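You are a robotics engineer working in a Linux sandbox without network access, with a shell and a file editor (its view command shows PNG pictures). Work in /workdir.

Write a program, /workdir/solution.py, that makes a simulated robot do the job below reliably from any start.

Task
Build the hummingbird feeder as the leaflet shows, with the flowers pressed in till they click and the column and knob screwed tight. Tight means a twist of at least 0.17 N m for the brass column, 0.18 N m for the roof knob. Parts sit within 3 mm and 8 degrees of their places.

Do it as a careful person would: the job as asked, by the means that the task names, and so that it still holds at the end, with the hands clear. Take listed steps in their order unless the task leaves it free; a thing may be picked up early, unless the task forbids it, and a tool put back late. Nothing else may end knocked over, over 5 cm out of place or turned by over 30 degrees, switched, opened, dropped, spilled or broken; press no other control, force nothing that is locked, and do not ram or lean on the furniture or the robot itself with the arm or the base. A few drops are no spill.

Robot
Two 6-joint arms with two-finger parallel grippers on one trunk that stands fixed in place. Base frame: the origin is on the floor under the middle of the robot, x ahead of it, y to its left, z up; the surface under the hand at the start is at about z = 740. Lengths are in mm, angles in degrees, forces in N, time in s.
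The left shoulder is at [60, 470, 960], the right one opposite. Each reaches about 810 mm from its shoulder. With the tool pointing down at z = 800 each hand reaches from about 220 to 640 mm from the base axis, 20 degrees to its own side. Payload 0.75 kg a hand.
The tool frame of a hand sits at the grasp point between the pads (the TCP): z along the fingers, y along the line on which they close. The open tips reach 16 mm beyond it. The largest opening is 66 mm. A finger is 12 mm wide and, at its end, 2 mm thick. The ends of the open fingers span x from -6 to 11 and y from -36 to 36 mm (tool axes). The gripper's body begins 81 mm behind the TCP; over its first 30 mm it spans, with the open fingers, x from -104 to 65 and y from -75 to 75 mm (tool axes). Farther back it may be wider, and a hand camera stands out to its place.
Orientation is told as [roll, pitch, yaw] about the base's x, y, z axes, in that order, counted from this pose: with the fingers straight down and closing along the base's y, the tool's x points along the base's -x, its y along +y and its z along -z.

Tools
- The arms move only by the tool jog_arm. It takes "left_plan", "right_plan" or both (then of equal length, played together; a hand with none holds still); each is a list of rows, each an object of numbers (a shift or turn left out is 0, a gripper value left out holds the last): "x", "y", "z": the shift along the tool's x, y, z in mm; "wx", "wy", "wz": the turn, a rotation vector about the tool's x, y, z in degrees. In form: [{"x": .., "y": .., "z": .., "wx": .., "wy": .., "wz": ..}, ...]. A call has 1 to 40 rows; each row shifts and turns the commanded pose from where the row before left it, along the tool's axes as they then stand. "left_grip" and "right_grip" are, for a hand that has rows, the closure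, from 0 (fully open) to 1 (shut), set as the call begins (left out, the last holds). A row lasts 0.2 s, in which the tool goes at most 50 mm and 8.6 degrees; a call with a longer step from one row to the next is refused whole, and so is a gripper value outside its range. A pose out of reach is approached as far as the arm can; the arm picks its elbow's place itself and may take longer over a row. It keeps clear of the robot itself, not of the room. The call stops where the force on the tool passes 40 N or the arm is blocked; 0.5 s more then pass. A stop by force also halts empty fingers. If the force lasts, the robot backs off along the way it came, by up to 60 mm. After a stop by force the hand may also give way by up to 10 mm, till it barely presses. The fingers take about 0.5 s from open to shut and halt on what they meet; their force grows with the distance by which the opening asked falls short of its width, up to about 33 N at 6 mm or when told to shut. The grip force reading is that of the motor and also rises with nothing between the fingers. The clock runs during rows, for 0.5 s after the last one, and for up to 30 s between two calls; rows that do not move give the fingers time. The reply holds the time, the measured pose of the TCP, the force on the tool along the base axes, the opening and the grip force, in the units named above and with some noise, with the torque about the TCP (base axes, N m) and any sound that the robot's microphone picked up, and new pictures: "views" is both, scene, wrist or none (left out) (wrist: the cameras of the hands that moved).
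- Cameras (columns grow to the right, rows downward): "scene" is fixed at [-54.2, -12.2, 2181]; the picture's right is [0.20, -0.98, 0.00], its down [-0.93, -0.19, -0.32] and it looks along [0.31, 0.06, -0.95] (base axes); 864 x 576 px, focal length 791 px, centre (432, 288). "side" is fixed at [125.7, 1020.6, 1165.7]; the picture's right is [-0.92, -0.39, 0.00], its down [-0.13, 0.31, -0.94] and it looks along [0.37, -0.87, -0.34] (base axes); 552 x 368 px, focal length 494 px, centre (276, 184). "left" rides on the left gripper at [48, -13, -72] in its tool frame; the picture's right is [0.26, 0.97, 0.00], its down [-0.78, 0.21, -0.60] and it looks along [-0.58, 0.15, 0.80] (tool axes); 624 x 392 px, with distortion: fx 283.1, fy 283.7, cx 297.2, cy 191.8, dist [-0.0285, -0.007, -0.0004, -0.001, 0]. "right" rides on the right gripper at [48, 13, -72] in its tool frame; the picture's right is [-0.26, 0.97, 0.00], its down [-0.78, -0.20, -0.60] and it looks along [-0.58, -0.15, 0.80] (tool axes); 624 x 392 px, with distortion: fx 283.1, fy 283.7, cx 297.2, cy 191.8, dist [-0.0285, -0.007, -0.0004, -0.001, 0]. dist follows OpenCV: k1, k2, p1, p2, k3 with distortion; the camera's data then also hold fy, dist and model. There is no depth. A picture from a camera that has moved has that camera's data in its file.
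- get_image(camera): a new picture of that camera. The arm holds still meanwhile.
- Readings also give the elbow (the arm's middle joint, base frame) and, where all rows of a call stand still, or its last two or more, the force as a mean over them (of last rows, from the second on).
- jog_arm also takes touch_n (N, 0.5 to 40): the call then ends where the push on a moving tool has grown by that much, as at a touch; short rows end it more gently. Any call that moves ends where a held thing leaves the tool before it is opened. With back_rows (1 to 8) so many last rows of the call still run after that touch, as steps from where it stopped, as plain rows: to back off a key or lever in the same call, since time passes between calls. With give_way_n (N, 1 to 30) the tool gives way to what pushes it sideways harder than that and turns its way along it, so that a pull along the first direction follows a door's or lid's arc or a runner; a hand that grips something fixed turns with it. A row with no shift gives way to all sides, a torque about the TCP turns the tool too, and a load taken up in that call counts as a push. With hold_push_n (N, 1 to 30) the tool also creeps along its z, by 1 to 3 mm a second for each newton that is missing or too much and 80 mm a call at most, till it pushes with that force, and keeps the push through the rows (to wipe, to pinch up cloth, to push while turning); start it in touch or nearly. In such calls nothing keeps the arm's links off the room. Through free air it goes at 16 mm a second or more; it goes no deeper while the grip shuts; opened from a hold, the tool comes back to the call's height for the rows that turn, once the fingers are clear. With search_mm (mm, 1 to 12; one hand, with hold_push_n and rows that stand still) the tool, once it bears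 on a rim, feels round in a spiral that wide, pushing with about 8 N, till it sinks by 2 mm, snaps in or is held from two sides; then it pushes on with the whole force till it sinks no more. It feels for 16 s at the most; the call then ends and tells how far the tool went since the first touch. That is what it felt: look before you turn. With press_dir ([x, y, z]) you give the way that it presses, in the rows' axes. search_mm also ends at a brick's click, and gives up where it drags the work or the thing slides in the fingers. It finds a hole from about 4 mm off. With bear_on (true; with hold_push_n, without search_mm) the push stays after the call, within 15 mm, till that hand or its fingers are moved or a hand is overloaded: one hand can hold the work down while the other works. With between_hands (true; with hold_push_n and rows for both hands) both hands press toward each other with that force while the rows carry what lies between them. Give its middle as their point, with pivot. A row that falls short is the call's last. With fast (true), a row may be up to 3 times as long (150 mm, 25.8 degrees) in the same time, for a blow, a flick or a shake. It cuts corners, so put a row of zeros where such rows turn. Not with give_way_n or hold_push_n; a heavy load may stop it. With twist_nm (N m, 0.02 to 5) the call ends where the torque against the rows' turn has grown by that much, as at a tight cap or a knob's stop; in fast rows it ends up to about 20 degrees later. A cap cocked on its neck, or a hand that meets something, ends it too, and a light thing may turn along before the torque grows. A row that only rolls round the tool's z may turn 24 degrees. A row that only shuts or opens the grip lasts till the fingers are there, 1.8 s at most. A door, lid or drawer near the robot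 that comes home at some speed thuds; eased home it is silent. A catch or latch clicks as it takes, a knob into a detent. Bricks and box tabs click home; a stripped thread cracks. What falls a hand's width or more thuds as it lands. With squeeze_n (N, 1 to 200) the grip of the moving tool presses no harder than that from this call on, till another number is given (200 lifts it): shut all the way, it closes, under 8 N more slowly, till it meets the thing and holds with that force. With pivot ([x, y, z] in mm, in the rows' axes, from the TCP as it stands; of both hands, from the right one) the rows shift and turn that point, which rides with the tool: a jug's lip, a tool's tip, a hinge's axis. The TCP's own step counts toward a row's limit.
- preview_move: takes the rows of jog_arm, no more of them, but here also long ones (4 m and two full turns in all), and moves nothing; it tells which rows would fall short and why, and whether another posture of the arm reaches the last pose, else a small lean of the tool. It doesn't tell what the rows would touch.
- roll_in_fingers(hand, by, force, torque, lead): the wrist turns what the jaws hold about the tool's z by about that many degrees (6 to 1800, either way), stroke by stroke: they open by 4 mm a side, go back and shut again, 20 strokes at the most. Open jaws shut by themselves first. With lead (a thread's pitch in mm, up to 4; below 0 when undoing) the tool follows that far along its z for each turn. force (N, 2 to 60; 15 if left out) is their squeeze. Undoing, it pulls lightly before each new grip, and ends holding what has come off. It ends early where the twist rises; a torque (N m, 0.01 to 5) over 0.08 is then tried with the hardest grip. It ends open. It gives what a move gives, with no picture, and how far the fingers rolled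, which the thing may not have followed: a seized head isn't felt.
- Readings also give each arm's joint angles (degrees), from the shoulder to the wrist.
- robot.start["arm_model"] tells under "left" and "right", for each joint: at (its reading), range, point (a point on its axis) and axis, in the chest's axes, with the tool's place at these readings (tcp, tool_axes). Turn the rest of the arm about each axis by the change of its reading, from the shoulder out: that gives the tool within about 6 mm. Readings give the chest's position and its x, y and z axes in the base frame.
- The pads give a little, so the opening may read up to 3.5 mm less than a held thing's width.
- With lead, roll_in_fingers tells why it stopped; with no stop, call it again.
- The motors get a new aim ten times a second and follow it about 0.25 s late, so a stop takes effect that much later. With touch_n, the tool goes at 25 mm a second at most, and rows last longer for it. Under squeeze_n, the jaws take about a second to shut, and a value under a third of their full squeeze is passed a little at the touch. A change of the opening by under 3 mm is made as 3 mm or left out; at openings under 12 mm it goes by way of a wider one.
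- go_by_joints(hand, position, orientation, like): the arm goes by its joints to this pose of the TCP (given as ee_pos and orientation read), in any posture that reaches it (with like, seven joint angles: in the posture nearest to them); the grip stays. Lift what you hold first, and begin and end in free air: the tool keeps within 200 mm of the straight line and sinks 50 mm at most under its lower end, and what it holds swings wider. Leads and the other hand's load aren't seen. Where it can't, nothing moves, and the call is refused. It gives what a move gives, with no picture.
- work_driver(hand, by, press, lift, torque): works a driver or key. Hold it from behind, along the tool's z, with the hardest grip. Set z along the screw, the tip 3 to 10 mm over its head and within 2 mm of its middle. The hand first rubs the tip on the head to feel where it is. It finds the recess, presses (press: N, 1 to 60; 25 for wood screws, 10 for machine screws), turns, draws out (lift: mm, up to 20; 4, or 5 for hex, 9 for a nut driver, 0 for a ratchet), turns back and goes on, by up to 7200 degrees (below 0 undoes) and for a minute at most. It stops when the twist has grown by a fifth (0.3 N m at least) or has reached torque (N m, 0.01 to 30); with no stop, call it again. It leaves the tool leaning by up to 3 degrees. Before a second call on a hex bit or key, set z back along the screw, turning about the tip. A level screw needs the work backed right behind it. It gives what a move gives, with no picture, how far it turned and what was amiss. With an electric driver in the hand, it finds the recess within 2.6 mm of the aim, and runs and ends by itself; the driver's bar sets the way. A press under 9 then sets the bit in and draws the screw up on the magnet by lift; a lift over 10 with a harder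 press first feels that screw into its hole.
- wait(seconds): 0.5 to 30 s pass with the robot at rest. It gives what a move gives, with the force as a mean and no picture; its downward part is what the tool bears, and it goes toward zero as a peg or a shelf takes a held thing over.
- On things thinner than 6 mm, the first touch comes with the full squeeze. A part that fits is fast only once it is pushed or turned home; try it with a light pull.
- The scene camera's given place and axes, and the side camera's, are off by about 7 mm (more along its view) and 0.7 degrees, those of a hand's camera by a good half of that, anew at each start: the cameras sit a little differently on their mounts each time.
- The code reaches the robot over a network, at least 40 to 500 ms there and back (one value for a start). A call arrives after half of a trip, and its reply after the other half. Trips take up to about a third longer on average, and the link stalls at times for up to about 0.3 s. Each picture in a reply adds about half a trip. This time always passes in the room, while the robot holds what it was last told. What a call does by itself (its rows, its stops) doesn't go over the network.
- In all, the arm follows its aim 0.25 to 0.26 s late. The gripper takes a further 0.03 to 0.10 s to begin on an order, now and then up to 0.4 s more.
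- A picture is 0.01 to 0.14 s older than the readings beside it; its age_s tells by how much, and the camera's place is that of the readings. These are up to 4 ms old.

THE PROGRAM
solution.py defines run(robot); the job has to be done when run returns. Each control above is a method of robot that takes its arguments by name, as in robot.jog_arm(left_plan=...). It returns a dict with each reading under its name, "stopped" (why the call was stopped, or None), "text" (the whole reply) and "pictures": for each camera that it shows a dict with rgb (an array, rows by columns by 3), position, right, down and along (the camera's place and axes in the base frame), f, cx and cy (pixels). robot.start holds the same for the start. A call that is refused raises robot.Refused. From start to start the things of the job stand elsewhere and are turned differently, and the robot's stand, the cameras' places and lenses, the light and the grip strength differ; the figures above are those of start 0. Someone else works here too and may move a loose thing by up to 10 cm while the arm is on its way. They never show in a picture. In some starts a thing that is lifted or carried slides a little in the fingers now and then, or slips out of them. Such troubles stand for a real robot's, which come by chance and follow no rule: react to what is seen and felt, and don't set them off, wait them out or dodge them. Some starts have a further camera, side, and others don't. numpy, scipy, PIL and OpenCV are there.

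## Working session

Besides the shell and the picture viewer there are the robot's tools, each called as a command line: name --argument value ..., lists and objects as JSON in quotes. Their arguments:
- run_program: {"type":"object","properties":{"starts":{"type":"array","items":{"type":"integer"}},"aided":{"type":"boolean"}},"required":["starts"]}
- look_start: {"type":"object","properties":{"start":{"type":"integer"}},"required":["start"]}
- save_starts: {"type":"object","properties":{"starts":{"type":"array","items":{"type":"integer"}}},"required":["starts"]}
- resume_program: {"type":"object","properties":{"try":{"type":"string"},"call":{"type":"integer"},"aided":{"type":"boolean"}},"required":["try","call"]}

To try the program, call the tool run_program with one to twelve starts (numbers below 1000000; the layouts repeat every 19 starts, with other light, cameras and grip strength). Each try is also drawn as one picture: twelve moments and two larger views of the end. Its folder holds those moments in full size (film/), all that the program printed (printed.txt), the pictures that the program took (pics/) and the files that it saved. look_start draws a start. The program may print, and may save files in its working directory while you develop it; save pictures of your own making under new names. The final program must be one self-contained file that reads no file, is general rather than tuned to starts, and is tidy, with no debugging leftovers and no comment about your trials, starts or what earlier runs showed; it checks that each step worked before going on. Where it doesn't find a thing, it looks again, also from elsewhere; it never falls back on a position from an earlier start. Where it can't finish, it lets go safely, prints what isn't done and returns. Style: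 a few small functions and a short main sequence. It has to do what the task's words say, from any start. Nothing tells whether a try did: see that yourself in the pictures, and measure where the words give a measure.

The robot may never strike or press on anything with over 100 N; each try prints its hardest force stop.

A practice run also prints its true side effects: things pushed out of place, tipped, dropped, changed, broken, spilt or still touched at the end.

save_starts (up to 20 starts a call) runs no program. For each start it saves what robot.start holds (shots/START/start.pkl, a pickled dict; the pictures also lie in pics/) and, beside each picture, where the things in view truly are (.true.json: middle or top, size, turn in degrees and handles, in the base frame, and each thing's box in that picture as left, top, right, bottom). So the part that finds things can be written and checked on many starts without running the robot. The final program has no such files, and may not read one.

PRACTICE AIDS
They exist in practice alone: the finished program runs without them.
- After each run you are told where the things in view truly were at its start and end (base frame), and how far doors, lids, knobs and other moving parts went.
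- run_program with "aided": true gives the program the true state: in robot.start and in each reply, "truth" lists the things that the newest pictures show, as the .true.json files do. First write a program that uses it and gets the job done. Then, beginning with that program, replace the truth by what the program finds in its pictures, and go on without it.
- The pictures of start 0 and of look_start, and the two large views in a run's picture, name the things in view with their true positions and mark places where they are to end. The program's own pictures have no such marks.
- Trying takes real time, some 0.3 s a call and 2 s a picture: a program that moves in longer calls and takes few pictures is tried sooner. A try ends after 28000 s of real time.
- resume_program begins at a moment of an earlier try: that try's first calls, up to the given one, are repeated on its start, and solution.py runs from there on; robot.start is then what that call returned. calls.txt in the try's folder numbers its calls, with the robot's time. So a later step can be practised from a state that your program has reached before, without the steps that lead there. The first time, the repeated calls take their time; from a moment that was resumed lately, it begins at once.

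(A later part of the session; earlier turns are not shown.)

```bash
cd /workdir && ls && wc -l src/*.py && cat build.py && cat dev.py && cat exp.py
```

```text
__pycache__
arm.py
build.py
core.py
dev.py
dev2.py
devkit.py
dump.py
ed.py
exp.py
final.py
fn.sh
geo.py
gfit.py
lg.sh
lib0.py
mont.py
old
pics
pk.py
plot.py
pv.py
runs
shots
solution.py
src
start0
sw.py
t1.py
t10.py
t11.py
t12.py
t13.py
t14.py
t15.py
t16.py
t17.py
t18.py
t19.py
t2.py
t20.py
t21.py
t22.py
t23.py
t24.py
t25.py
t26.py
t27.py
t28.py
t29.py
t3.py
t30.py
t31.py
t32.py
t33.py
t34.py
t35.py
t36.py
t37.py
t38.py
t39.py
t39b.py
t4.py
t40.py
t41.py
t42.py
t43.py
t44.py
t45.py
t46.py
t47.py
t48.py
t49.py
t5.py
t50.py
t51.py
t52.py
t53.py
t54.py
t55.py
t56.py
t57.py
t58.py
t59.py
t6.py
t7.py
t8.py
t9.py
v
  205 src/a_geometry.py
  285 src/b_vision.py
  207 src/c_arm.py
   95 src/d_parts.py
  202 src/d_search.py
  207 src/e_paths.py
  249 src/f_job.py
  266 src/g_steps.py
  184 src/h_build.py
 1900 total
"""joins src/ into one file: python build.py [out]"""
import glob,re,sys
text=''
for f in sorted(glob.glob('/workdir/src/[a-h]_*.py')):
    text+=''.join(l for l in open(f) if not re.search(r'# (DEV|BUILD)\s*$',l))
open(sys.argv[1] if len(sys.argv)>1 else '/workdir/final.py','w').write(text)
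print(text.count('\n'),'lines')
import sys
sys.path.insert(0,'/workdir')
from exp import *
def run(robot):
    quiet(lambda: h_build.run(Logged(robot)))
from devkit import *
from h_build import *
import h_build,contextlib,traceback
h_build.save=save
def tr(R,name): return [(t['centre'],t['yaw'],t['tilt']) for t in R.truth if name in t['name']]
def quiet(f):
    with open('log.txt','w',buffering=1) as o, contextlib.redirect_stdout(o):
        try: f()
        except Exception: traceback.print_exc(file=o)
    L=open('log.txt').read().split('\n')
    print(*[l[:110] for l in L if l.startswith(('Trouble','Giving','The feeder')) or 'Error' in l][-8:],sep='\n')
def go_on(robot,path,n=None):
    R=Logged(robot);job=load(R,path)
    for a in job.arms: a.read(robot.start)
    k=path.split('_')[-1][:-4];k=0 if k=='survey' else int(k)
    for i,step in list(enumerate(STEPS))[k:n]:
        attempt(job,*step[1:]);save(job,i+1)
    clear_hands(job)
```

```bash
cd /workdir && cat src/a_geometry.py src/b_vision.py
```

```text
"""Builds the hummingbird feeder with two arms. Lengths are in mm, angles in degrees, poses are 4 x 4 matrices."""
import contextlib
import copy
import functools
import itertools
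import operator
import re

import cv2
import numpy as np
from numpy.linalg import inv, norm
from scipy.ndimage import maximum_filter
from scipy.sparse import coo_matrix
from scipy.sparse.csgraph import connected_components
from scipy.spatial import ConvexHull, cKDTree
from scipy.spatial.transform import Rotation

TABLE = 740.0
UP = np.array([0, 0, 1.0])
HERE = np.eye(4)
DOWN = np.diag([-1.0, 1, -1, 1])
first = operator.itemgetter(0)


class Trouble(Exception):
    """A step did not work."""


class NoWay(Trouble):
    """A move was not begun."""


MISHAPS = Trouble, ValueError, IndexError, cv2.error  # the last three come from pictures that show nothing to go by


# ---------------------------------------------------------------- poses

def pose(shift=(0, 0, 0), turn=(0, 0, 0)):
    """The pose made of a shift and a rotation vector or matrix."""
    T = np.eye(4)
    T[:3, :3] = Rotation.from_rotvec(turn, degrees=True).as_matrix() if np.ndim(turn) == 1 else turn
    T[:3, 3] = shift
    return T


def spin(axis, angle):
    """The turn about the x, y or z axis."""
    i, j = {'x': (1, 2), 'y': (2, 0), 'z': (0, 1)}[axis]
    T = np.eye(4)
    T[i, i] = T[j, j] = np.cos(np.radians(angle))
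    T[j, i] = np.sin(np.radians(angle))
    T[i, j] = -T[j, i]
    return T


def lift(height):
    return pose(UP * height)


def twist(T):
    """The shift and the rotation vector of a pose, as six numbers."""
    return np.r_[T[:3, 3], Rotation.from_matrix(T[:3, :3]).as_rotvec(degrees=True)]


def untwist(x):
    return pose(x[:3], x[3:])


def apply(T, points):
    return np.asarray(points) @ T[:3, :3].T + T[:3, 3]


def unit(v):
    return v / (norm(v, axis=-1, keepdims=True) + 1e-12)


def wrap(angle, period=360):
    return (angle + period / 2) % period - period / 2


def bearing(v):
    return np.degrees(np.arctan2(v[1], v[0]))


def lean(T):
    """The angle between a pose's z axis and the vertical."""
    return np.degrees(np.arccos(np.clip(T[2, 2], -1, 1)))


def between(A, B, step=10.0):
    """Poses along the straight way from A to B."""
    x = twist(inv(A) @ B)
    n = int(max(norm(x[:3]) / step, norm(x[3:]) / 4)) + 1
    return [A @ untwist(x * k / n) for k in range(1, n + 1)]


# ---------------------------------------------------------------- shapes

def ring(radius, z, n, at=(0, 0)):
    a = (np.arange(n) + .5) * 2 * np.pi / n
    return np.c_[at[0] + radius * np.cos(a), at[1] + radius * np.sin(a), np.full(n, float(z))]


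def line(a, b, n):
    """Points of a straight edge, each with its direction."""
    return np.c_[a + np.outer((np.arange(n) + .5) / n, b - a), np.tile(unit(b - a), (n, 1))]


class Lump:
    """A convex body, perhaps with a hole, that hides what lies behind it."""

    def __init__(self, corners, hole=None):
        planes = ConvexHull(corners).equations
        self.planes = planes[np.unique(planes.round(4), axis=0, return_index=True)[1]]
        self.hole = hole
        self.fixed = np.zeros((0, 6))

    def edges(self, eye):
        return self.fixed

    def span(self, points, rays, grow):
        """How far along each ray it enters and leaves the body."""
        room = grow - (points @ self.planes[:, :3].T + self.planes[:, 3])
        rate = rays @ self.planes[:, :3].T
        t = room / np.where(np.abs(rate) < 1e-9, 1e-9, rate)
        return np.where(rate <= -1e-9, t, -1e9).max(1), np.where(rate > -1e-9, t, 1e9).min(1)


class Solid(Lump):
    """An upright cone or prism. `show` names the edges to look for: bottom rim, top rim, walls."""

    def __init__(self, r0, z0, r1, z1, show='btw', sides=0, at=(0, 0), hole=None):
        self.ends, self.at, self.contour = ((r0, z0), (r1, z1)), np.array(at, float), 'w' in show and not sides
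        corner = 1 / np.cos(np.pi / sides) if sides else 1
        low, high = (ring(r * corner, z, sides or 24, at) for r, z in self.ends)
        super().__init__(np.r_[low, high], hole)
        edges = [self.fixed] + ([hole.fixed] if hole else [])
        for rim, corners, (r, z) in zip('bt', (low, high), self.ends):
            if rim in show and sides:
                edges += [line(a, b, 2 + int(norm(a - b) / 6)) for a, b in zip(corners, np.roll(corners, 1, 0))]
            elif rim in show:
                n = 10 + int(r * .7)
                edges.append(np.c_[ring(r, z, n, at), np.cross(UP, ring(1, 0, n))])
        if 'w' in show and sides:
            edges += [line(a, b, 2 + int(norm(a - b) / 7)) for a, b in zip(low, high)]
        self.fixed = np.concatenate(edges)
        profile = [(r0, z0), (r1, z1)] + [(0, z1)] * ('t' in show and not hole)
        self.skin = np.concatenate([ring(r, z, 3 + int(r * .9), at) for a, b in zip(profile, profile[1:])
                                    for r, z in np.linspace(a, b, 2 + int(norm(np.subtract(a, b)) / 9))])
        self.core = ring((r0 + r1) / 4 + (hole.ends[0][0] / 2 if hole else 0), (z0 + z1) / 2, 2 + int(r0 / 3), at)

    def edges(self, eye):
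        (r0, z0), (r1, z1) = self.ends
        away = eye[:2] - self.at
        cos = (r0 + (r1 - r0) * (eye[2] - z0) / (z1 - z0)) / (norm(away) + 1e-9)
        if not self.contour or abs(cos) >= 1:
            return self.fixed
        sides = [np.array([np.cos(a), np.sin(a)]) for a in np.radians(bearing(away)) + np.arccos(cos) * np.array([-1, 1])]
        return np.concatenate([self.fixed] + [line(np.r_[self.at + r0 * u, z0], np.r_[self.at + r1 * u, z1], 6) for u in sides])


class Placed:
    """A solid at a pose within a larger shape."""

    def __init__(self, solid, T):
        self.solid, self.pose, self.back = solid, T, inv(T)
        self.hole = solid.hole and Placed(solid.hole, T)
        self.skin, self.core = apply(T, solid.skin), apply(T, solid.core)

    def edges(self, eye):
        edges = self.solid.edges(apply(self.back, eye))
        return np.c_[apply(self.pose, edges[:, :3]), edges[:, 3:] @ self.back[:3, :3]]

    def span(self, points, rays, grow):
        return self.solid.span(apply(self.back, points), rays @ self.pose[:3, :3], grow)


def hidden(solids, points, eye, grow=-.2):
    """Which points the solids hide from the eye."""
    far = norm(eye - points, axis=1)
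    rays = (eye - points) / far[:, None]
    out = np.zeros(len(points), bool)
    for solid in solids:
        enter, leave = solid.span(points, rays, grow)
        enter, leave = np.maximum(enter, .3), np.minimum(leave, far)
        hit = enter < leave
        if solid.hole:
            first, last = solid.hole.span(points, rays, .3 - min(grow, 0))
            hit &= (enter < first) | (leave > last)
        out |= hit
    return out


FINGER = [[(8, 0, 16), (8, 2, 16), (-1, 0, 16), (-1, 2, 16), (19.5, 5.5, -40), (19.5, 26.5, -40), (-29, 7.6, -62), (-29, 30, -62)],
          [(x, y, z) for x, z in ((20, -40), (27, -44), (31, -51), (31, -58), (22, -80), (-20, -80), (-20, -60)) for y in (6.5, 36)]]
FINGER_COLOUR = (89, 83, 74)
FINGER_EDGES = [((8.46, 2.74, 14), (16.35, 19.67, -25), 14), ((7.5, 0, 15.8), (0, -.1, 15.4), 4), ((-2.54, .17, 12), (-23.08, 5.91, -45), 14)]


def both_fingers(points, width):
    return [(np.array(points) + [0, width / 2, 0]) * [1, side, 1] for side in (-1, 1)]


def finger_lumps(width):
    return [Lump(corners) for piece in FINGER for corners in both_fingers(piece, width)]
from a_geometry import *  # BUILD


# ---------------------------------------------------------------- pictures

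def camera_pose(picture):
    axes = np.array([picture['right'], picture['down'], picture['along']]).T
    return pose(picture['position'], Rotation.from_matrix(axes).as_matrix())


class View:
    """A picture of a hand's camera, freed of distortion, with the joint readings that go with it."""

    def __init__(self, arm, picture):
        self.focal, self.middle = np.array([picture['f'], picture['fy']]), np.array([picture['cx'], picture['cy']])
        self.size = np.array(picture['rgb'].shape[1::-1])
        self.lens = K = np.r_[np.c_[np.diag(self.focal), self.middle], [UP]]
        maps = cv2.initUndistortRectifyMap(K, np.array(picture['dist'], float), None, K, self.size.tolist(), cv2.CV_32F)
        self.rgb = cv2.remap(picture['rgb'], *maps, cv2.INTER_CUBIC, borderMode=cv2.BORDER_REPLICATE)
        self.tone = cv2.GaussianBlur(np.sqrt(self.rgb.astype(np.float32) * 255), (0, 0), .6)
        self.arm, self.q = arm, backward(arm.shoulder, camera_pose(picture) @ inv(arm.stated_mount), arm.q)
        self.fingers, self.other_hand = finger_lumps(arm.width), ([], HERE)  # a hand is its shape and its pose
        self.screen = []  # solids that stand in the way of what is looked for
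        self.locate()

    def locate(self):
        self.tool = self.arm.tool(self.q)
        self.camera = self.tool @ self.arm.mount()
        self.eye = self.camera[:3, 3]

    def project(self, points):
        p = (points - self.eye) @ self.camera[:3, :3]
        return p[..., :2] / np.maximum(p[..., 2:], 1) * self.focal + self.middle

    def rays(self, pixels):
        """Directions in the camera's own axes."""
        return unit(np.c_[(pixels - self.middle) / self.focal, np.ones(len(pixels))])

    def sees(self, points, blockers=()):
        pixels = self.project(points)
        free = ((pixels > 4) & (pixels < self.size - 5)).all(1)
        for solids, T in [(self.fingers, self.tool), self.other_hand, *blockers]:
            free[free] = ~hidden(solids, apply(inv(T), points[free]), apply(inv(T), self.eye), grow=1.)
        return free

    def clear(self):
        """1 for the pixels that the hands don't cover, else 0."""
        pixels = np.stack(np.meshgrid(*(np.arange(2., n, 4) for n in self.size)), -1)
        free = self.sees(apply(self.camera, 300 * self.rays(pixels.reshape(-1, 2)))).reshape(pixels.shape[:2])
        return cv2.erode(cv2.resize(np.float32(free), self.size.tolist(), interpolation=cv2.INTER_NEAREST), np.ones((9, 9)))

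    def outline(self, solids, T, blockers=()):
        """The visible edge points of a shape at a pose, with their pixels and their normals in the picture."""
        eye = apply(inv(T), self.eye)
        edges = np.concatenate([solid.edges(eye) for solid in solids])
        edges = edges[~hidden(solids, edges[:, :3], eye)]
        edges = edges[self.sees(apply(T, edges[:, :3]), blockers)]
        pixels, normals = self.normals(edges, T)
        apart = np.unique(pixels // 4 @ [1, 1000], return_index=True)[1]
        return edges[apart, :3], pixels[apart], normals[apart]

    def normals(self, edges, T):
        pixels = self.project(apply(T, edges[:, :3]))
        along = unit(self.project(apply(T, edges[:, :3] + .1 * edges[:, 3:])) - pixels)
        return pixels, np.c_[-along[:, 1], along[:, 0]]

    def slopes(self, pixels, normals, reach):
        """Steps along each normal, and how fast the picture changes at each of them."""
        steps = np.arange(-np.ceil(reach) - 1, np.ceil(reach) + 1.01, .5)
        grid = pixels[:, None] + steps[:, None] * normals[:, None]
        profile = sum(sample(self.tone, grid + k * normals[:, None, ::-1] * [1, -1]) for k in (-1, 0, 1)) / 3
        return steps[1:-1], norm(profile[:, 2:] - profile[:, :-2], axis=2)

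    def nearest_edges(self, pixels, normals, sigma):
        """How far along each normal the likeliest edge of the picture lies, and a weight from 0 to 1."""
        steps, slope = self.slopes(pixels, normals, 2.5 * sigma)
        a, b, c = slope[:, :-2], slope[:, 1:-1], slope[:, 2:]
        peak = (b >= a) & (b > c)
        offset = steps[1:-1] + .25 * (a - c) / np.minimum(a - 2 * b + c, -1e-6) * peak
        weight = peak * b ** 2 / (b ** 2 + 36) * np.exp(-.5 * (offset / sigma) ** 2)
        best = np.arange(len(pixels)), weight.argmax(1)
        return offset[best], weight[best]

    def rates(self, points, pixels, normals, nudged):
        """How far each edge point moves along its normal when the shape takes these poses, each nudged by .01."""
        return np.array([((self.project(apply(T, points)) - pixels) * normals).sum(1) / .01 for T in nudged])


def sample(image, pixels):
    return cv2.remap(image, pixels.astype(np.float32), None, cv2.INTER_LINEAR, borderMode=cv2.BORDER_REPLICATE)


def scan(solids, T, views, moves, blockers=()):
    """Tries small moves of a shape from the pose T, or from one pose for each view.

    Gives how far the move that meets the most edges stands out, and that move.
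    """
    score, count = -1e-6 * norm(moves - HERE, axis=(1, 2)), 5
    for view, start in zip(views, np.broadcast_to(T, (len(views), 4, 4))):
        (points, _, normals), poses = view.outline(solids, start, blockers), moves @ start
        if len(points):
            pixels = view.project(points @ poses[:, :3, :3].transpose(0, 2, 1) + poses[:, None, :3, 3])
            slope = norm(sample(view.tone, pixels + .7 * normals) - sample(view.tone, pixels - .7 * normals), axis=2)
            score += (slope / (slope + 14)).sum(1)
            count += len(points)
    return (score.max() - np.median(score)) / count, moves[score.argmax()]


@functools.cache
def shifts(reach, axes=(0, 1)):
    """A grid of shifts along some axes."""
    steps = np.linspace(-reach, reach, max(21, reach * 4 // 3 + 1))
    moves = np.tile(HERE, (len(steps) ** len(axes), 1, 1))
    moves[:, axes, 3] = list(itertools.product(steps, repeat=len(axes)))
    return moves


def sideways(view, reach):
    """A grid of shifts across a camera's line of sight."""
    axes = pose(turn=view.camera[:3, :3])
    return axes @ shifts(reach) @ inv(axes)


def adjust(shapes, views, place, spread, sigmas=(3, 2, 1.5, 1, 1), start=0):
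    """Finds the numbers x that lay the shapes' edges on those of the pictures; gives the share of edges that match, the same for each shape, and x.

    place(x)[i][k] is the pose of shape k in view i. `spread` tells how far from zero each number may be.
    """
    x, spread = np.zeros(len(spread)) + start, np.array(spread, float)
    for sigma in sigmas:
        poses, nudged = place(x), [place(x + .01 * e) for e in np.eye(len(x))]
        stiffness, pull, matched = np.diag(spread ** -2), -x / spread ** 2, np.zeros((len(shapes), 2))
        for (i, view), (k, solids) in itertools.product(enumerate(views), enumerate(shapes)):
            points, pixels, normals = view.outline(solids, poses[i][k], [other for n, other in enumerate(zip(shapes, poses[i])) if n != k])
            if len(points):
                offset, weight = view.nearest_edges(pixels, normals, sigma)
                rates = view.rates(points, pixels, normals, [other[i][k] for other in nudged]) / sigma
                stiffness, pull = stiffness + rates * weight @ rates.T, pull + rates * weight @ offset / sigma
                matched[k] += weight.sum(), len(weight)
        x = x + np.linalg.solve(stiffness, pull)
    return matched[:, 0].sum() / (matched[:, 1].sum() + 5), matched[:, 0] / (matched[:, 1] + 5), x


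def fit(solids, guess, pivot, views, spread, **options):
    """Fits one shape to the views; gives its score and its pose. The spread is told in the axes of the pivot."""
    offset = inv(pivot) @ guess
    score, _, x = adjust([solids], views, lambda x: [[pivot @ untwist(x) @ offset]] * len(views), spread, **options)
    return score, pivot @ untwist(x) @ offset


# ---------------------------------------------------------------- calibration

ERROR_SPREAD = np.array([1.2, .4, .4, 3.5, 2, 3] + [4, 4, 4, .35, .35, .35] + [3, 3, 3])


def features(view):
    """Directions and descriptors of a picture's distinct spots."""
    keys, marks = cv2.SIFT_create(contrastThreshold=.02).detectAndCompute(cv2.cvtColor(view.rgb, cv2.COLOR_RGB2GRAY), None)
    rays, mount = view.rays(np.array([key.pt for key in keys]) - .25), view.arm.mount()
    free = ~hidden(view.fingers, apply(mount, 300 * rays), mount[:3, 3], grow=4)
    return rays[free], np.sqrt(marks / marks.sum(1, keepdims=True))[free]


def matches(a, b):
    likeness = a @ b.T
    best, (second, first) = likeness.argmax(1), np.partition(likeness, -2, axis=1)[:, -2:].T
    good = np.flatnonzero((likeness.argmax(0)[best] == np.arange(len(a))) & (1 - first < .6 * (1 - second)))
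    return np.c_[good, best[good]]


def descend(residuals, x, spread, scales):
    """Robust least squares, with x drawn toward zero as its spread tells."""
    for scale in scales:
        r = residuals(x)
        rates = np.array([residuals(x + .01 * e) - r for e in np.eye(len(x))]) / .01
        weighted = rates / (scale ** 2 + r ** 2)
        x = x - np.linalg.solve(weighted @ rates.T + np.diag(spread ** -2), weighted @ r + x / spread ** 2)
    return x


def find_fingers(arm, views):
    """Sets a camera's mount by the open fingers, which all its views share; gives their misfit as a function of its errors."""
    still, tones = copy.copy(views[0]), np.array([view.tone for view in views])
    still.tone, variety = np.median(tones, 0), (tones - tones.mean(3, keepdims=True)).std(0)
    edges = np.concatenate([line(*ends, n) for a, b, n in FINGER_EDGES for ends in both_fingers([a, b], 66)])

    def seen(errors):
        still.camera = arm.stated_mount @ untwist(errors)
        still.eye = still.camera[:3, 3]
        return still.normals(edges, HERE)

    normals = seen(np.zeros(6))[1]
    grid = np.array(list(itertools.product(np.arange(-17, 17.1, .8), np.arange(-17, 17.1, .8), np.arange(-15, 16, 3))))
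    pixels = still.project(edges[:, :3] - (grid @ arm.stated_mount[:3, :3].T)[:, None])
    contrast, change = (norm(sample(image, pixels + 3 * normals) - sample(image, pixels - 3 * normals), axis=2) for image in (still.tone, variety))
    errors = np.r_[grid[(np.minimum(contrast, 120) + 4 * change).sum(1).argmax()], 0, 0, 0]
    for sigma in (3, 2, 1.5, 1, 1, 1):
        pixels, normals = seen(errors)
        offset, weight = still.nearest_edges(pixels, normals, sigma)
        misfit = lambda e: (((seen(e)[0] - pixels) * normals).sum(1) - offset) * np.sqrt(weight)
        errors = descend(misfit, errors, ERROR_SPREAD[6:12], [sigma])
    arm.errors[6:12] = errors
    return misfit


def colour_balance(views):
    """The gains that take out a camera's colour cast, as it shows on the grey fingers."""
    seen = np.mean([view.rgb[cv2.dilate(view.clear, np.ones((25, 25))) == 0].mean(0) for view in views], 0)
    return np.float32(unit(np.array(FINGER_COLOUR)) / unit(seen))


def calibrate(arms, views):
    """Finds the errors of the joint readings, camera mounts and shoulders from spots that several pictures share."""
    misfits = [find_fingers(arm, [view for view in views if view.arm is arm]) for arm in arms]
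    rays, marks = zip(*map(features, views))
    begins = np.cumsum([0] + [len(r) for r in rays])
    rays, owner = np.concatenate(rays), np.repeat(np.arange(len(views)), np.diff(begins))
    pairs = (matches(marks[i], marks[j]) + begins[[i, j]] for i, j in itertools.combinations(range(len(views)), 2))
    pairs = np.concatenate([p for p in pairs if len(p) >= 15])

    def sight(x):
        for arm, errors in zip(arms, x.reshape(2, -1)):
            arm.errors = errors
        cameras = np.array([view.arm.tool(view.q) @ view.arm.mount() for view in views])[owner]
        return cameras[:, :3, 3], np.einsum('nij,nj->ni', cameras[:, :3, :3], rays)

    def pair_gaps(x):
        eyes, lines = sight(x)
        a, b = (np.cross(eyes[pairs[:, 1]] - eyes[pairs[:, 0]], lines[k]) for k in pairs.T)
        return views[0].focal[0] * (a * lines[pairs[:, 1]]).sum(1) / np.sqrt((a * a + b * b).sum(1))

    def track_gaps(x):
        eyes, lines = (a[used] for a in sight(x))
        across = np.eye(3) - lines[:, :, None] * lines[:, None]
        spots = np.linalg.solve((gather @ across.reshape(-1, 9)).reshape(-1, 3, 3) + 1e-9 * np.eye(3),
                                (gather @ np.einsum('nij,nj->ni', across, eyes))[..., None])[..., 0]
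        return views[0].focal[0] * np.cross(unit(spots[track] - eyes), lines).ravel()

    def with_fingers(gaps):
        return lambda x: np.concatenate([gaps(x)] + [misfit(e[6:12]) for misfit, e in zip(misfits, x.reshape(2, -1))])

    spread = np.tile(ERROR_SPREAD, 2)
    x = descend(with_fingers(pair_gaps), np.concatenate([arm.errors for arm in arms]), spread, np.repeat([30, 20, 12, 8, 5, 3, 2, 1], 2))
    good = pairs[np.abs(pair_gaps(x)) < 1]
    label = connected_components(coo_matrix((np.ones(len(good)), good.T), (len(rays),) * 2), directed=False)[1]
    used = np.flatnonzero(np.bincount(label)[label] >= 3)
    track = np.unique(label[used], return_inverse=True)[1]
    gather = coo_matrix((np.ones(len(used)), (track, np.arange(len(used))))).tocsr()
    gaps = track_gaps(descend(with_fingers(track_gaps), x, spread, [.5] * 5))
    for view in views:
        view.locate()
    for arm in arms:
        arm.balance = colour_balance([view for view in views if view.arm is arm])
    print('calibration', len(pairs), len(good), len(used), np.median(np.abs(gaps)).round(3))  # DEV
    return len(good) > .25 * len(pairs) and np.median(np.abs(gaps)) < .3


# ---------------------------------------------------------------- the arms' geometry

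ELBOW, FOREARM, HAND = np.array([59.55, 0, 300]), 300.0, 199.8
STRETCH = norm(ELBOW) + FOREARM
LOWEST, HIGHEST = np.array([-170, -100, 5, -170, -100, -170]), np.array([170, 67, 173, 170, 121, 170])


def forward(shoulder, q):
    elbow = pose(shoulder, HERE[:3, :3]) @ spin('z', q[0]) @ spin('y', q[1]) @ pose(ELBOW, HERE[:3, :3])
    T = elbow @ spin('y', q[2])
    T[:3, 3] += FOREARM * T[:3, 2]
    T = T @ spin('z', q[3]) @ spin('y', q[4]) @ spin('z', q[5])
    T[:3, 3] += HAND * T[:3, 2]
    return T


def backward(shoulder, T, near):
    """The joint angles for a pose of the tool, with the wrist turned the way that is nearest to `near`."""
    wrist = T[:3, 3] - HAND * T[:3, 2] - shoulder
    far, upper, rake = norm(wrist), norm(ELBOW), np.arctan2(ELBOW[0], ELBOW[2])
    raised = np.arccos(min(1, (upper ** 2 + far ** 2 - FOREARM ** 2) / (2 * upper * far)))
    bent = np.arccos(min(1, (far ** 2 - upper ** 2 - FOREARM ** 2) / (2 * upper * FOREARM)))
    q = np.r_[bearing(wrist), np.degrees([np.arccos(wrist[2] / far) - raised - rake, bent + rake])]
    M = (spin('z', q[0]) @ spin('y', q[1] + q[2])).T @ T
    q = np.r_[q, bearing(M[:, 2]), lean(M), bearing(M[2, :2] * [-1, 1])]
    flipped = wrap(q * [1, 1, 1, 1, -1, 1] + [0, 0, 0, 180, 0, 180])
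    return min(q, flipped, key=lambda option: np.abs(option - near)[3:5].sum())
```

```bash
cd /workdir && cat src/c_arm.py src/d_parts.py
```

```text
from b_vision import *  # BUILD


# ---------------------------------------------------------------- moving an arm

FINE = np.array([.04, .06, .06, .15, .1, .3])  # joint errors too small to chase
STIFFNESS = np.array([2.3, 4.8, 5.5, 1.8, 2.8, .5])  # of the joints, in N m a degree
OPEN = 66.0
PAD = pose([3.5, 0, 8])  # the middle of the gripping pads, in the tool's frame


def box(xs, ys, zs):
    axes = [np.linspace(low, high, 2 + int((high - low) / 22)) for low, high in (xs, ys, zs)]
    return np.array(list(itertools.product(*axes)))


BODY = np.concatenate([box((-30, 34), (-75, 75), (-130, -81)), box((-104, -30), (-25, 25), (-160, -100)),
                       box((34, 68), (-22, 22), (-100, -70)), box((-30, 30), (-35, 35), (-230, -130))])
FINGER_POINTS = np.concatenate([line(np.array(FINGER[0][k], float), np.array(FINGER[0][k + 4], float), 8)[:, :3] for k in range(4)]
                               + [line(np.array([3.5, 2, 16]), np.array([-5, 28, -50]), 8)[:, :3], *FINGER])


def fingers(width):
    return np.concatenate(both_fingers(FINGER_POINTS, width))


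class Arm:
    """One arm: where it truly is, and commands that allow for its joints' friction."""

    def __init__(self, robot, side):
        self.robot, self.side, self.other = robot, side, None
        self.shoulder = np.array([60, 470 if side == 'left' else -470, 960.])
        self.errors = np.zeros(15)  # of the six joints, the camera's mount and the shoulder's place
        self.balance = np.ones(3)  # of the camera's colours
        self.q = self.aim = np.array([0, 0, 90, 0, 90, 0.])
        self.slack = np.zeros(6)
        self.read(robot.start)
        self.forget_aim()
        self.stated_mount = inv(forward(self.shoulder, self.q)) @ camera_pose(robot.start['pictures'][side])
        self.load = self.hold = None  # the part in the hand and its pose in the tool's frame
        self.latched = False  # whether the last thing heard was a part snapping in, not popping out

    def tool(self, q=None):
        return forward(self.shoulder + self.errors[12:], (self.q if q is None else q) + self.errors[:6])

    def mount(self):
        return self.stated_mount @ untwist(self.errors[6:12])

    def solve(self, T, near=None):
        return backward(self.shoulder + self.errors[12:], T, self.q if near is None else near) - self.errors[:6]

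    def reach_left(self, T):
        return STRETCH - norm(T[:3, 3] - HAND * T[:3, 2] - self.shoulder - self.errors[12:])

    def friction(self, q):
        """How far each joint trails its command."""
        return np.array([.2, max(.4, .003 * (norm(forward(0 * UP, q)[:2, 3]) - 120)), .3, .2, .25, .25])

    def read(self, reply):
        turn = Rotation.from_euler('xyz', reply[self.side + '_orientation'], degrees=True).as_matrix()
        rough = np.delete(reply[self.side + '_joint angles'], 2) * np.where([1, 0, 0, 1, 0, 1], -np.sign(self.shoulder[1]), 1)
        self.note_joints(backward(self.shoulder, pose(reply[self.side + '_ee_pos'], turn) @ DOWN, rough))
        self.width, self.reply = reply[self.side + '_width'], reply

    def note_joints(self, q):
        self.slack, self.q = np.clip(self.slack - (q - self.q), -self.friction(q), self.friction(q)), q

    def call(self, control, **options):
        try:
            reply = getattr(self.robot, control)(**options)
        except self.robot.Refused as refusal:
            self.forget_aim()
            raise Trouble(f'the robot refused: {refusal}')
        if self.side + '_ee_pos' in reply:
            self.read(reply)
            self.other.read(reply)
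        self.robot.note(self, reply)  # DEV
        for sound in re.findall(r'\b(snap|click|pop)\b', reply['text']):
            self.latched = sound != 'pop'
        return reply

    def forget_aim(self):
        """To be called when the robot has set the command to where the hand is."""
        self.aim, self.slack = self.q, np.zeros(6)

    def rows_to(self, aim):
        """The rows that take the command to these joint angles."""
        A, B = forward(self.shoulder, self.aim), forward(self.shoulder, aim)
        x = twist(inv(A) @ B)
        n = 1 + int(max(norm(x[:3]) / 45, norm(x[3:]) / 8))
        stops = [untwist(x * k / n) for k in range(n + 1)]
        self.aim, self.slack = aim, self.slack + aim - self.aim
        return [dict(zip(('x', 'y', 'z', 'wx', 'wy', 'wz'), twist(inv(C) @ D).tolist())) for C, D in zip(stops, stops[1:])]

    def sag(self):
        """By how much the command leads the joints, other than for friction or for a hard push."""
        force = np.array(self.force())
        return self.aim - self.q - self.slack + self.yielding(force * (1 - 12 / max(12, norm(force))))

    def follow(self, goals, gain=1.0, **options):
        """Takes the joints through these angles, each command leading its goal by the friction."""
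        rows, last, lead, sag = [], self.q, self.slack, self.sag()
        for goal in goals:
            way = goal - last
            needed = .8 * self.friction(goal) * np.tanh(way / FINE)
            lead = np.where((np.abs(way) > FINE) & (lead * np.sign(way) > np.abs(needed)), lead, needed)
            rows += self.rows_to(last + gain * way + sag + lead)
            last = goal
        driven = np.ptp([self.q, *goals], axis=0) > 2 * FINE
        self.jog(rows, **options)
        if self.aim is not self.q:  # a joint that went farther than meant has taken up its slack all the same
            self.slack = self.slack + (lead - self.slack) * (driven & ((lead - self.slack) * lead > 0)) * [.5, 1, .5, .5, .5, .5]

    def push(self, shift=(0, 0, 0), turn=(0, 0, 0), step=10.0, **options):
        """Shifts and turns the command in the base's axes, however the hand follows."""
        A = self.tool(self.aim)
        B = pose(A[:3, 3] + shift, turn) @ pose(turn=A[:3, :3])
        return self.jog([row for T in between(A, B, step) for row in self.rows_to(self.solve(T, self.aim))], **options)

    def yielding(self, force):
        """By how much the joints' command has to lead for the tip to exert a force."""
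        travel = np.array([self.tip(self.tool(self.q + np.degrees(e) / 1000)) for e in np.eye(6)]) - self.tip(self.tool())
        return travel @ force / STIFFNESS

    def steer(self, aim):
        """Eases the command over to these joint angles."""
        self.jog([row for step in np.linspace(self.aim, aim, 4)[1:] for row in self.rows_to(step)])

    def press(self, force):
        """Presses straight down by so many newtons more."""
        self.steer(self.aim + self.yielding(-force * UP))

    def roll(self, angle, **options):
        """Turns the last joint alone, clockwise as the hand sees it."""
        n = 1 + int(abs(angle) / (12 if options else 22))
        self.aim = self.aim + np.eye(6)[5] * angle
        self.jog([{'wz': float(angle / n)}] * n, **options)

    def force(self):
        return self.reply[self.side + '_wrist_force']

    def squeezing(self):
        return self.reply[self.side + '_finger_force'] > 7

    def twist(self):
        """The torque that resists such a turn."""
        return -forward(self.shoulder, self.q)[:3, 2] @ self.reply[self.side + '_moment']

    def jog(self, rows, opening=None, **options):
        """Plays rows."""
        if opening is not None:
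            options[self.side + '_grip'] = float(np.clip(1 - opening / OPEN, 0, 1))
        for k in range(0, len(rows), 40):
            reply = self.call('jog_arm', **{self.side + '_plan': rows[k:k + 40]}, **options)
            if reply['stopped'] or 'short' in reply['text'] or 'hold_push_n' in options:
                self.robot.remarks(reply) and print('  jog:', self.side, self.robot.remarks(reply)[:260])  # DEV
                self.forget_aim()
            if reply['stopped'] and not {'twist_nm', 'touch_n'} & set(options):
                raise Trouble(f"the {self.side} hand was stopped: {reply['stopped']}")

    def move(self, T, step=30.0, **options):
        """Goes straight to a pose of the tool."""
        goals = [self.q]
        for P in between(self.tool(), T, step):
            goals.append(self.solve(P, goals[-1]))
        self.follow(goals[1:], **options)

    def tip(self, T):
        """Where the load's origin, or else the middle of the pads, is with the tool at T."""
        return (T @ (self.hold if self.load else PAD))[:3, 3]

    def miss(self, T):
        """The shift of the tip and the turn, in the base's axes, by which the tool is off a pose."""
        now = self.tool()
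        return np.r_[self.tip(now) - self.tip(T), twist(now @ inv(T))[3:]]

    def settle(self, T, across=.8, height=2.0, tries=6):
        """Corrects until the tip is this near to its place, or until something is in the way; returns the miss."""
        lag = lambda: self.tool(self.aim - self.slack)[:3, 3] - self.tool()[:3, 3]
        start = lag()
        for _ in range(tries):
            miss = self.miss(T)
            near = norm(miss[:2]) < across and abs(miss[2]) < height and norm(miss[3:]) < across + .3
            landed = miss[2] > height and self.force()[2] > 9
            if near or landed or norm(lag() - start) > 15 and norm(miss[:3]) > 2:
                break
            self.follow([self.solve(T)], gain=.75)
        return self.miss(T)[:3]

    def grip(self, opening, squeeze=200):
        self.jog([{}], opening=opening, squeeze_n=squeeze)

    def look(self):
        view = View(self, self.call('get_image', camera=self.side)['pictures'][self.side])
        view.other_hand = finger_lumps(self.other.width) + [Lump(BODY)], self.other.tool()
        self.note_joints(view.q)
        return view

    def points(self, q, whole=True):
        """Points all over the forearm and the hand, in the base frame; the whole includes the fingers and the load."""
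        T = self.tool(q)
        elbow = self.shoulder + apply(spin('z', q[0]) @ spin('y', q[1]), ELBOW)
        points = [apply(T, BODY), line(elbow, apply(T, -HAND * UP), 8)[:, :3] - 25 * UP]
        if whole:
            points += [apply(T, fingers(self.width))]
            points += [apply(T @ self.hold, self.load.kind.skin)] if self.load else []
        return np.concatenate(points)
from c_arm import *  # BUILD


# ---------------------------------------------------------------- the parts

class Kind:
    """A sort of part: its shape (origin in the middle of the underside), symmetry, colour, the height and width at
    which it is gripped, the tilts at which it can lie, and the turns that bring a pair of its faces across y."""

    def __init__(self, name, solids, sides, colour, grip, width, tilts=(0,), faces=None):
        self.name, self.solids, self.sides, self.colour = name, solids, sides, np.array(colour, float)
        self.grip, self.width, self.tilts = grip, width, tilts
        self.faces = faces or np.arange(0, 360, 360 / (sides or 24))
        self.lying = next((tilt for tilt in tilts if tilt), 0)
        self.skin, self.core = np.concatenate([solid.skin for solid in solids]), np.concatenate([solid.core for solid in solids])
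        self.height, self.radius = self.skin[:, 2].max(), norm(self.skin[:, :2], axis=1).max()
        self.small = self.radius < 20
        self.sheens = (0, 25, 55) if colour[0] > 170 else (0,)  # the white that the bright, glossy parts may reflect

    def with_flower(self, port):
        solids = [Solid(8, 5, 8, 17, '', at=port), Solid(14, 17, 14, 20, '', at=port)]
        return Kind(self.name, self.solids + solids, self.sides, self.colour, self.grip, self.width)

    def resting(self, tilt, yaw):
        """A pose on the table, with the middle of the part over the origin."""
        T = spin('z', yaw) @ spin('y', tilt) @ lift(-self.height / 2)
        return lift(TABLE - apply(T, self.skin)[:, 2].min()) @ T


def hub(bottom, top):
    return Solid(13, bottom, 13, top, 'tw', 4, hole=Solid(6.6, -1, 6.6, top, 't', 4))


def cup(radius, bottom, top):
    return Solid(radius, bottom, radius, top, 'bt', hole=Solid(radius - 3.2, 4.5, radius - 3.2, top, 't'))


def petal(at):
    solid = Solid(5.4, 24, 4.3, 26.6, 'bt', at=at)
    solid.fixed = solid.fixed[(solid.fixed[:, :2] - at) @ at > 0]
    return solid


PORTS = [(43, 0), (0, 43), (-43, 0), (0, -43)]
SPOKES = [Placed(Solid(2.5, 13, 2.5, 72, 'w', 4), lift(2.3) @ spin('z', angle) @ spin('y', 90)) for angle in (0, 90, 180, 270)]
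POST, STUD = 152, 169.5
FOOT = Kind('foot', [Solid(59.6, 0, 59.6, 11.5, 'bt'), Solid(6, 11.5, 6, POST, 'tw', 4), Solid(3.6, POST, 3.6, STUD, 'tw')], 4, (58, 82, 29), 102, 12)
MOAT = Kind('ant moat', [Solid(35, 0, 35, 3.8, ''), cup(40, 3.8, 18), hub(4, 34)], 4, (14, 45, 58), 28, 26)
SPACER = Kind('spacer', [Solid(15, 0, 15, 34, hole=Solid(8.8, -1, 8.8, 34, 't'))], 0, (150, 110, 40), 26, 30, (0, 90))
PERCH = Kind('perch ring', [Solid(78.5, 2.5, 78.5, 3, 't', hole=Solid(72.3, -1, 72.3, 3, 't')), hub(0, 20), *SPOKES], 4, (40, 32, 14), 16, 26)
BASIN = Kind('basin', [cup(61.4, 0, 28), hub(4, 28)], 4, (152, 127, 80), 22, 26)
COVER = Kind('cover', [Solid(63, 0, 63, 5, 'bt'), hub(5, 20)] + [Solid(4.5, 2, 4.5, 5, 't', at=at) for at in PORTS], 4, (186, 44, 10), 16, 26)
ROOF = Kind('roof', [Solid(67.7, 0, 67.7, 3, 'bt'), Solid(67.7, 3, 13, 21, ''), Solid(13, 21, 13, 34, hole=Solid(4.5, 0, 4.5, 34, 't'))], 0, (48, 132, 63), 31, 26)
FLOWER = Kind('flower', [Solid(3.6, 0, 3.6, 12, 'bw'), Solid(8, 12, 8, 24, 'bw'), *map(petal, ring(9, 0, 6)[:, :2]),
                         Solid(4, 26, 4, 27, 't', hole=Solid(1.5, 26, 1.5, 27, 't'))], 6, (225, 168, 42), 25, 27, (0, 65, 180), range(15, 360, 30))
COLUMN = Kind('column', [Solid(11, 0, 11, 56, sides=6), Solid(4, 0, 4, 9, 'b'), Solid(3.5, 56, 3.3, 83.3, 'tw')], 6, (180, 120, 8), 27, 23, (90, 0), range(30, 360, 60))
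KNOB = Kind('knob', [Solid(8.8, 0, 8.8, 6, 'bw'), Solid(13.2, 6, 13.2, 17, sides=8), Solid(13.2, 17, 1.9, 30, 't', 8)], 8, (200, 46, 20), 14, 27, (0, 90, 139))
KINDS = [FOOT, MOAT, PERCH, BASIN, COVER, ROOF, SPACER, COLUMN, KNOB] + 4 * [FLOWER]


class Part:
    def __init__(self, kind, T):
        self.kind, self.pose = kind, T
        self.level = 0  # its height in the feeder
        self.handle = None  # the height and width of a place to grip other than the usual one

    @contextlib.contextmanager
    def held_at(self, *handle):
        self.handle = handle
        try:
            yield
        finally:
            self.handle = None

    @property
    def upturned(self):
        return self.kind is FLOWER and lean(self.pose) > 160

    @property
    def grip(self):
        return self.handle[0] if self.handle else 11 if self.upturned else self.kind.grip

    @property
    def width(self):
        return self.handle[1] if self.handle else 15 if self.upturned else self.kind.width

    def grasp(self, tilt):
        """A pose of the tool in the part's frame, with the fingers closing along y."""
        return lift(self.grip) @ spin('y', -tilt) @ DOWN @ inv(PAD)

    def points(self):
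        return apply(self.pose, self.kind.skin)

    def middle(self):
        return apply(self.pose, UP * self.kind.height / 2)
```

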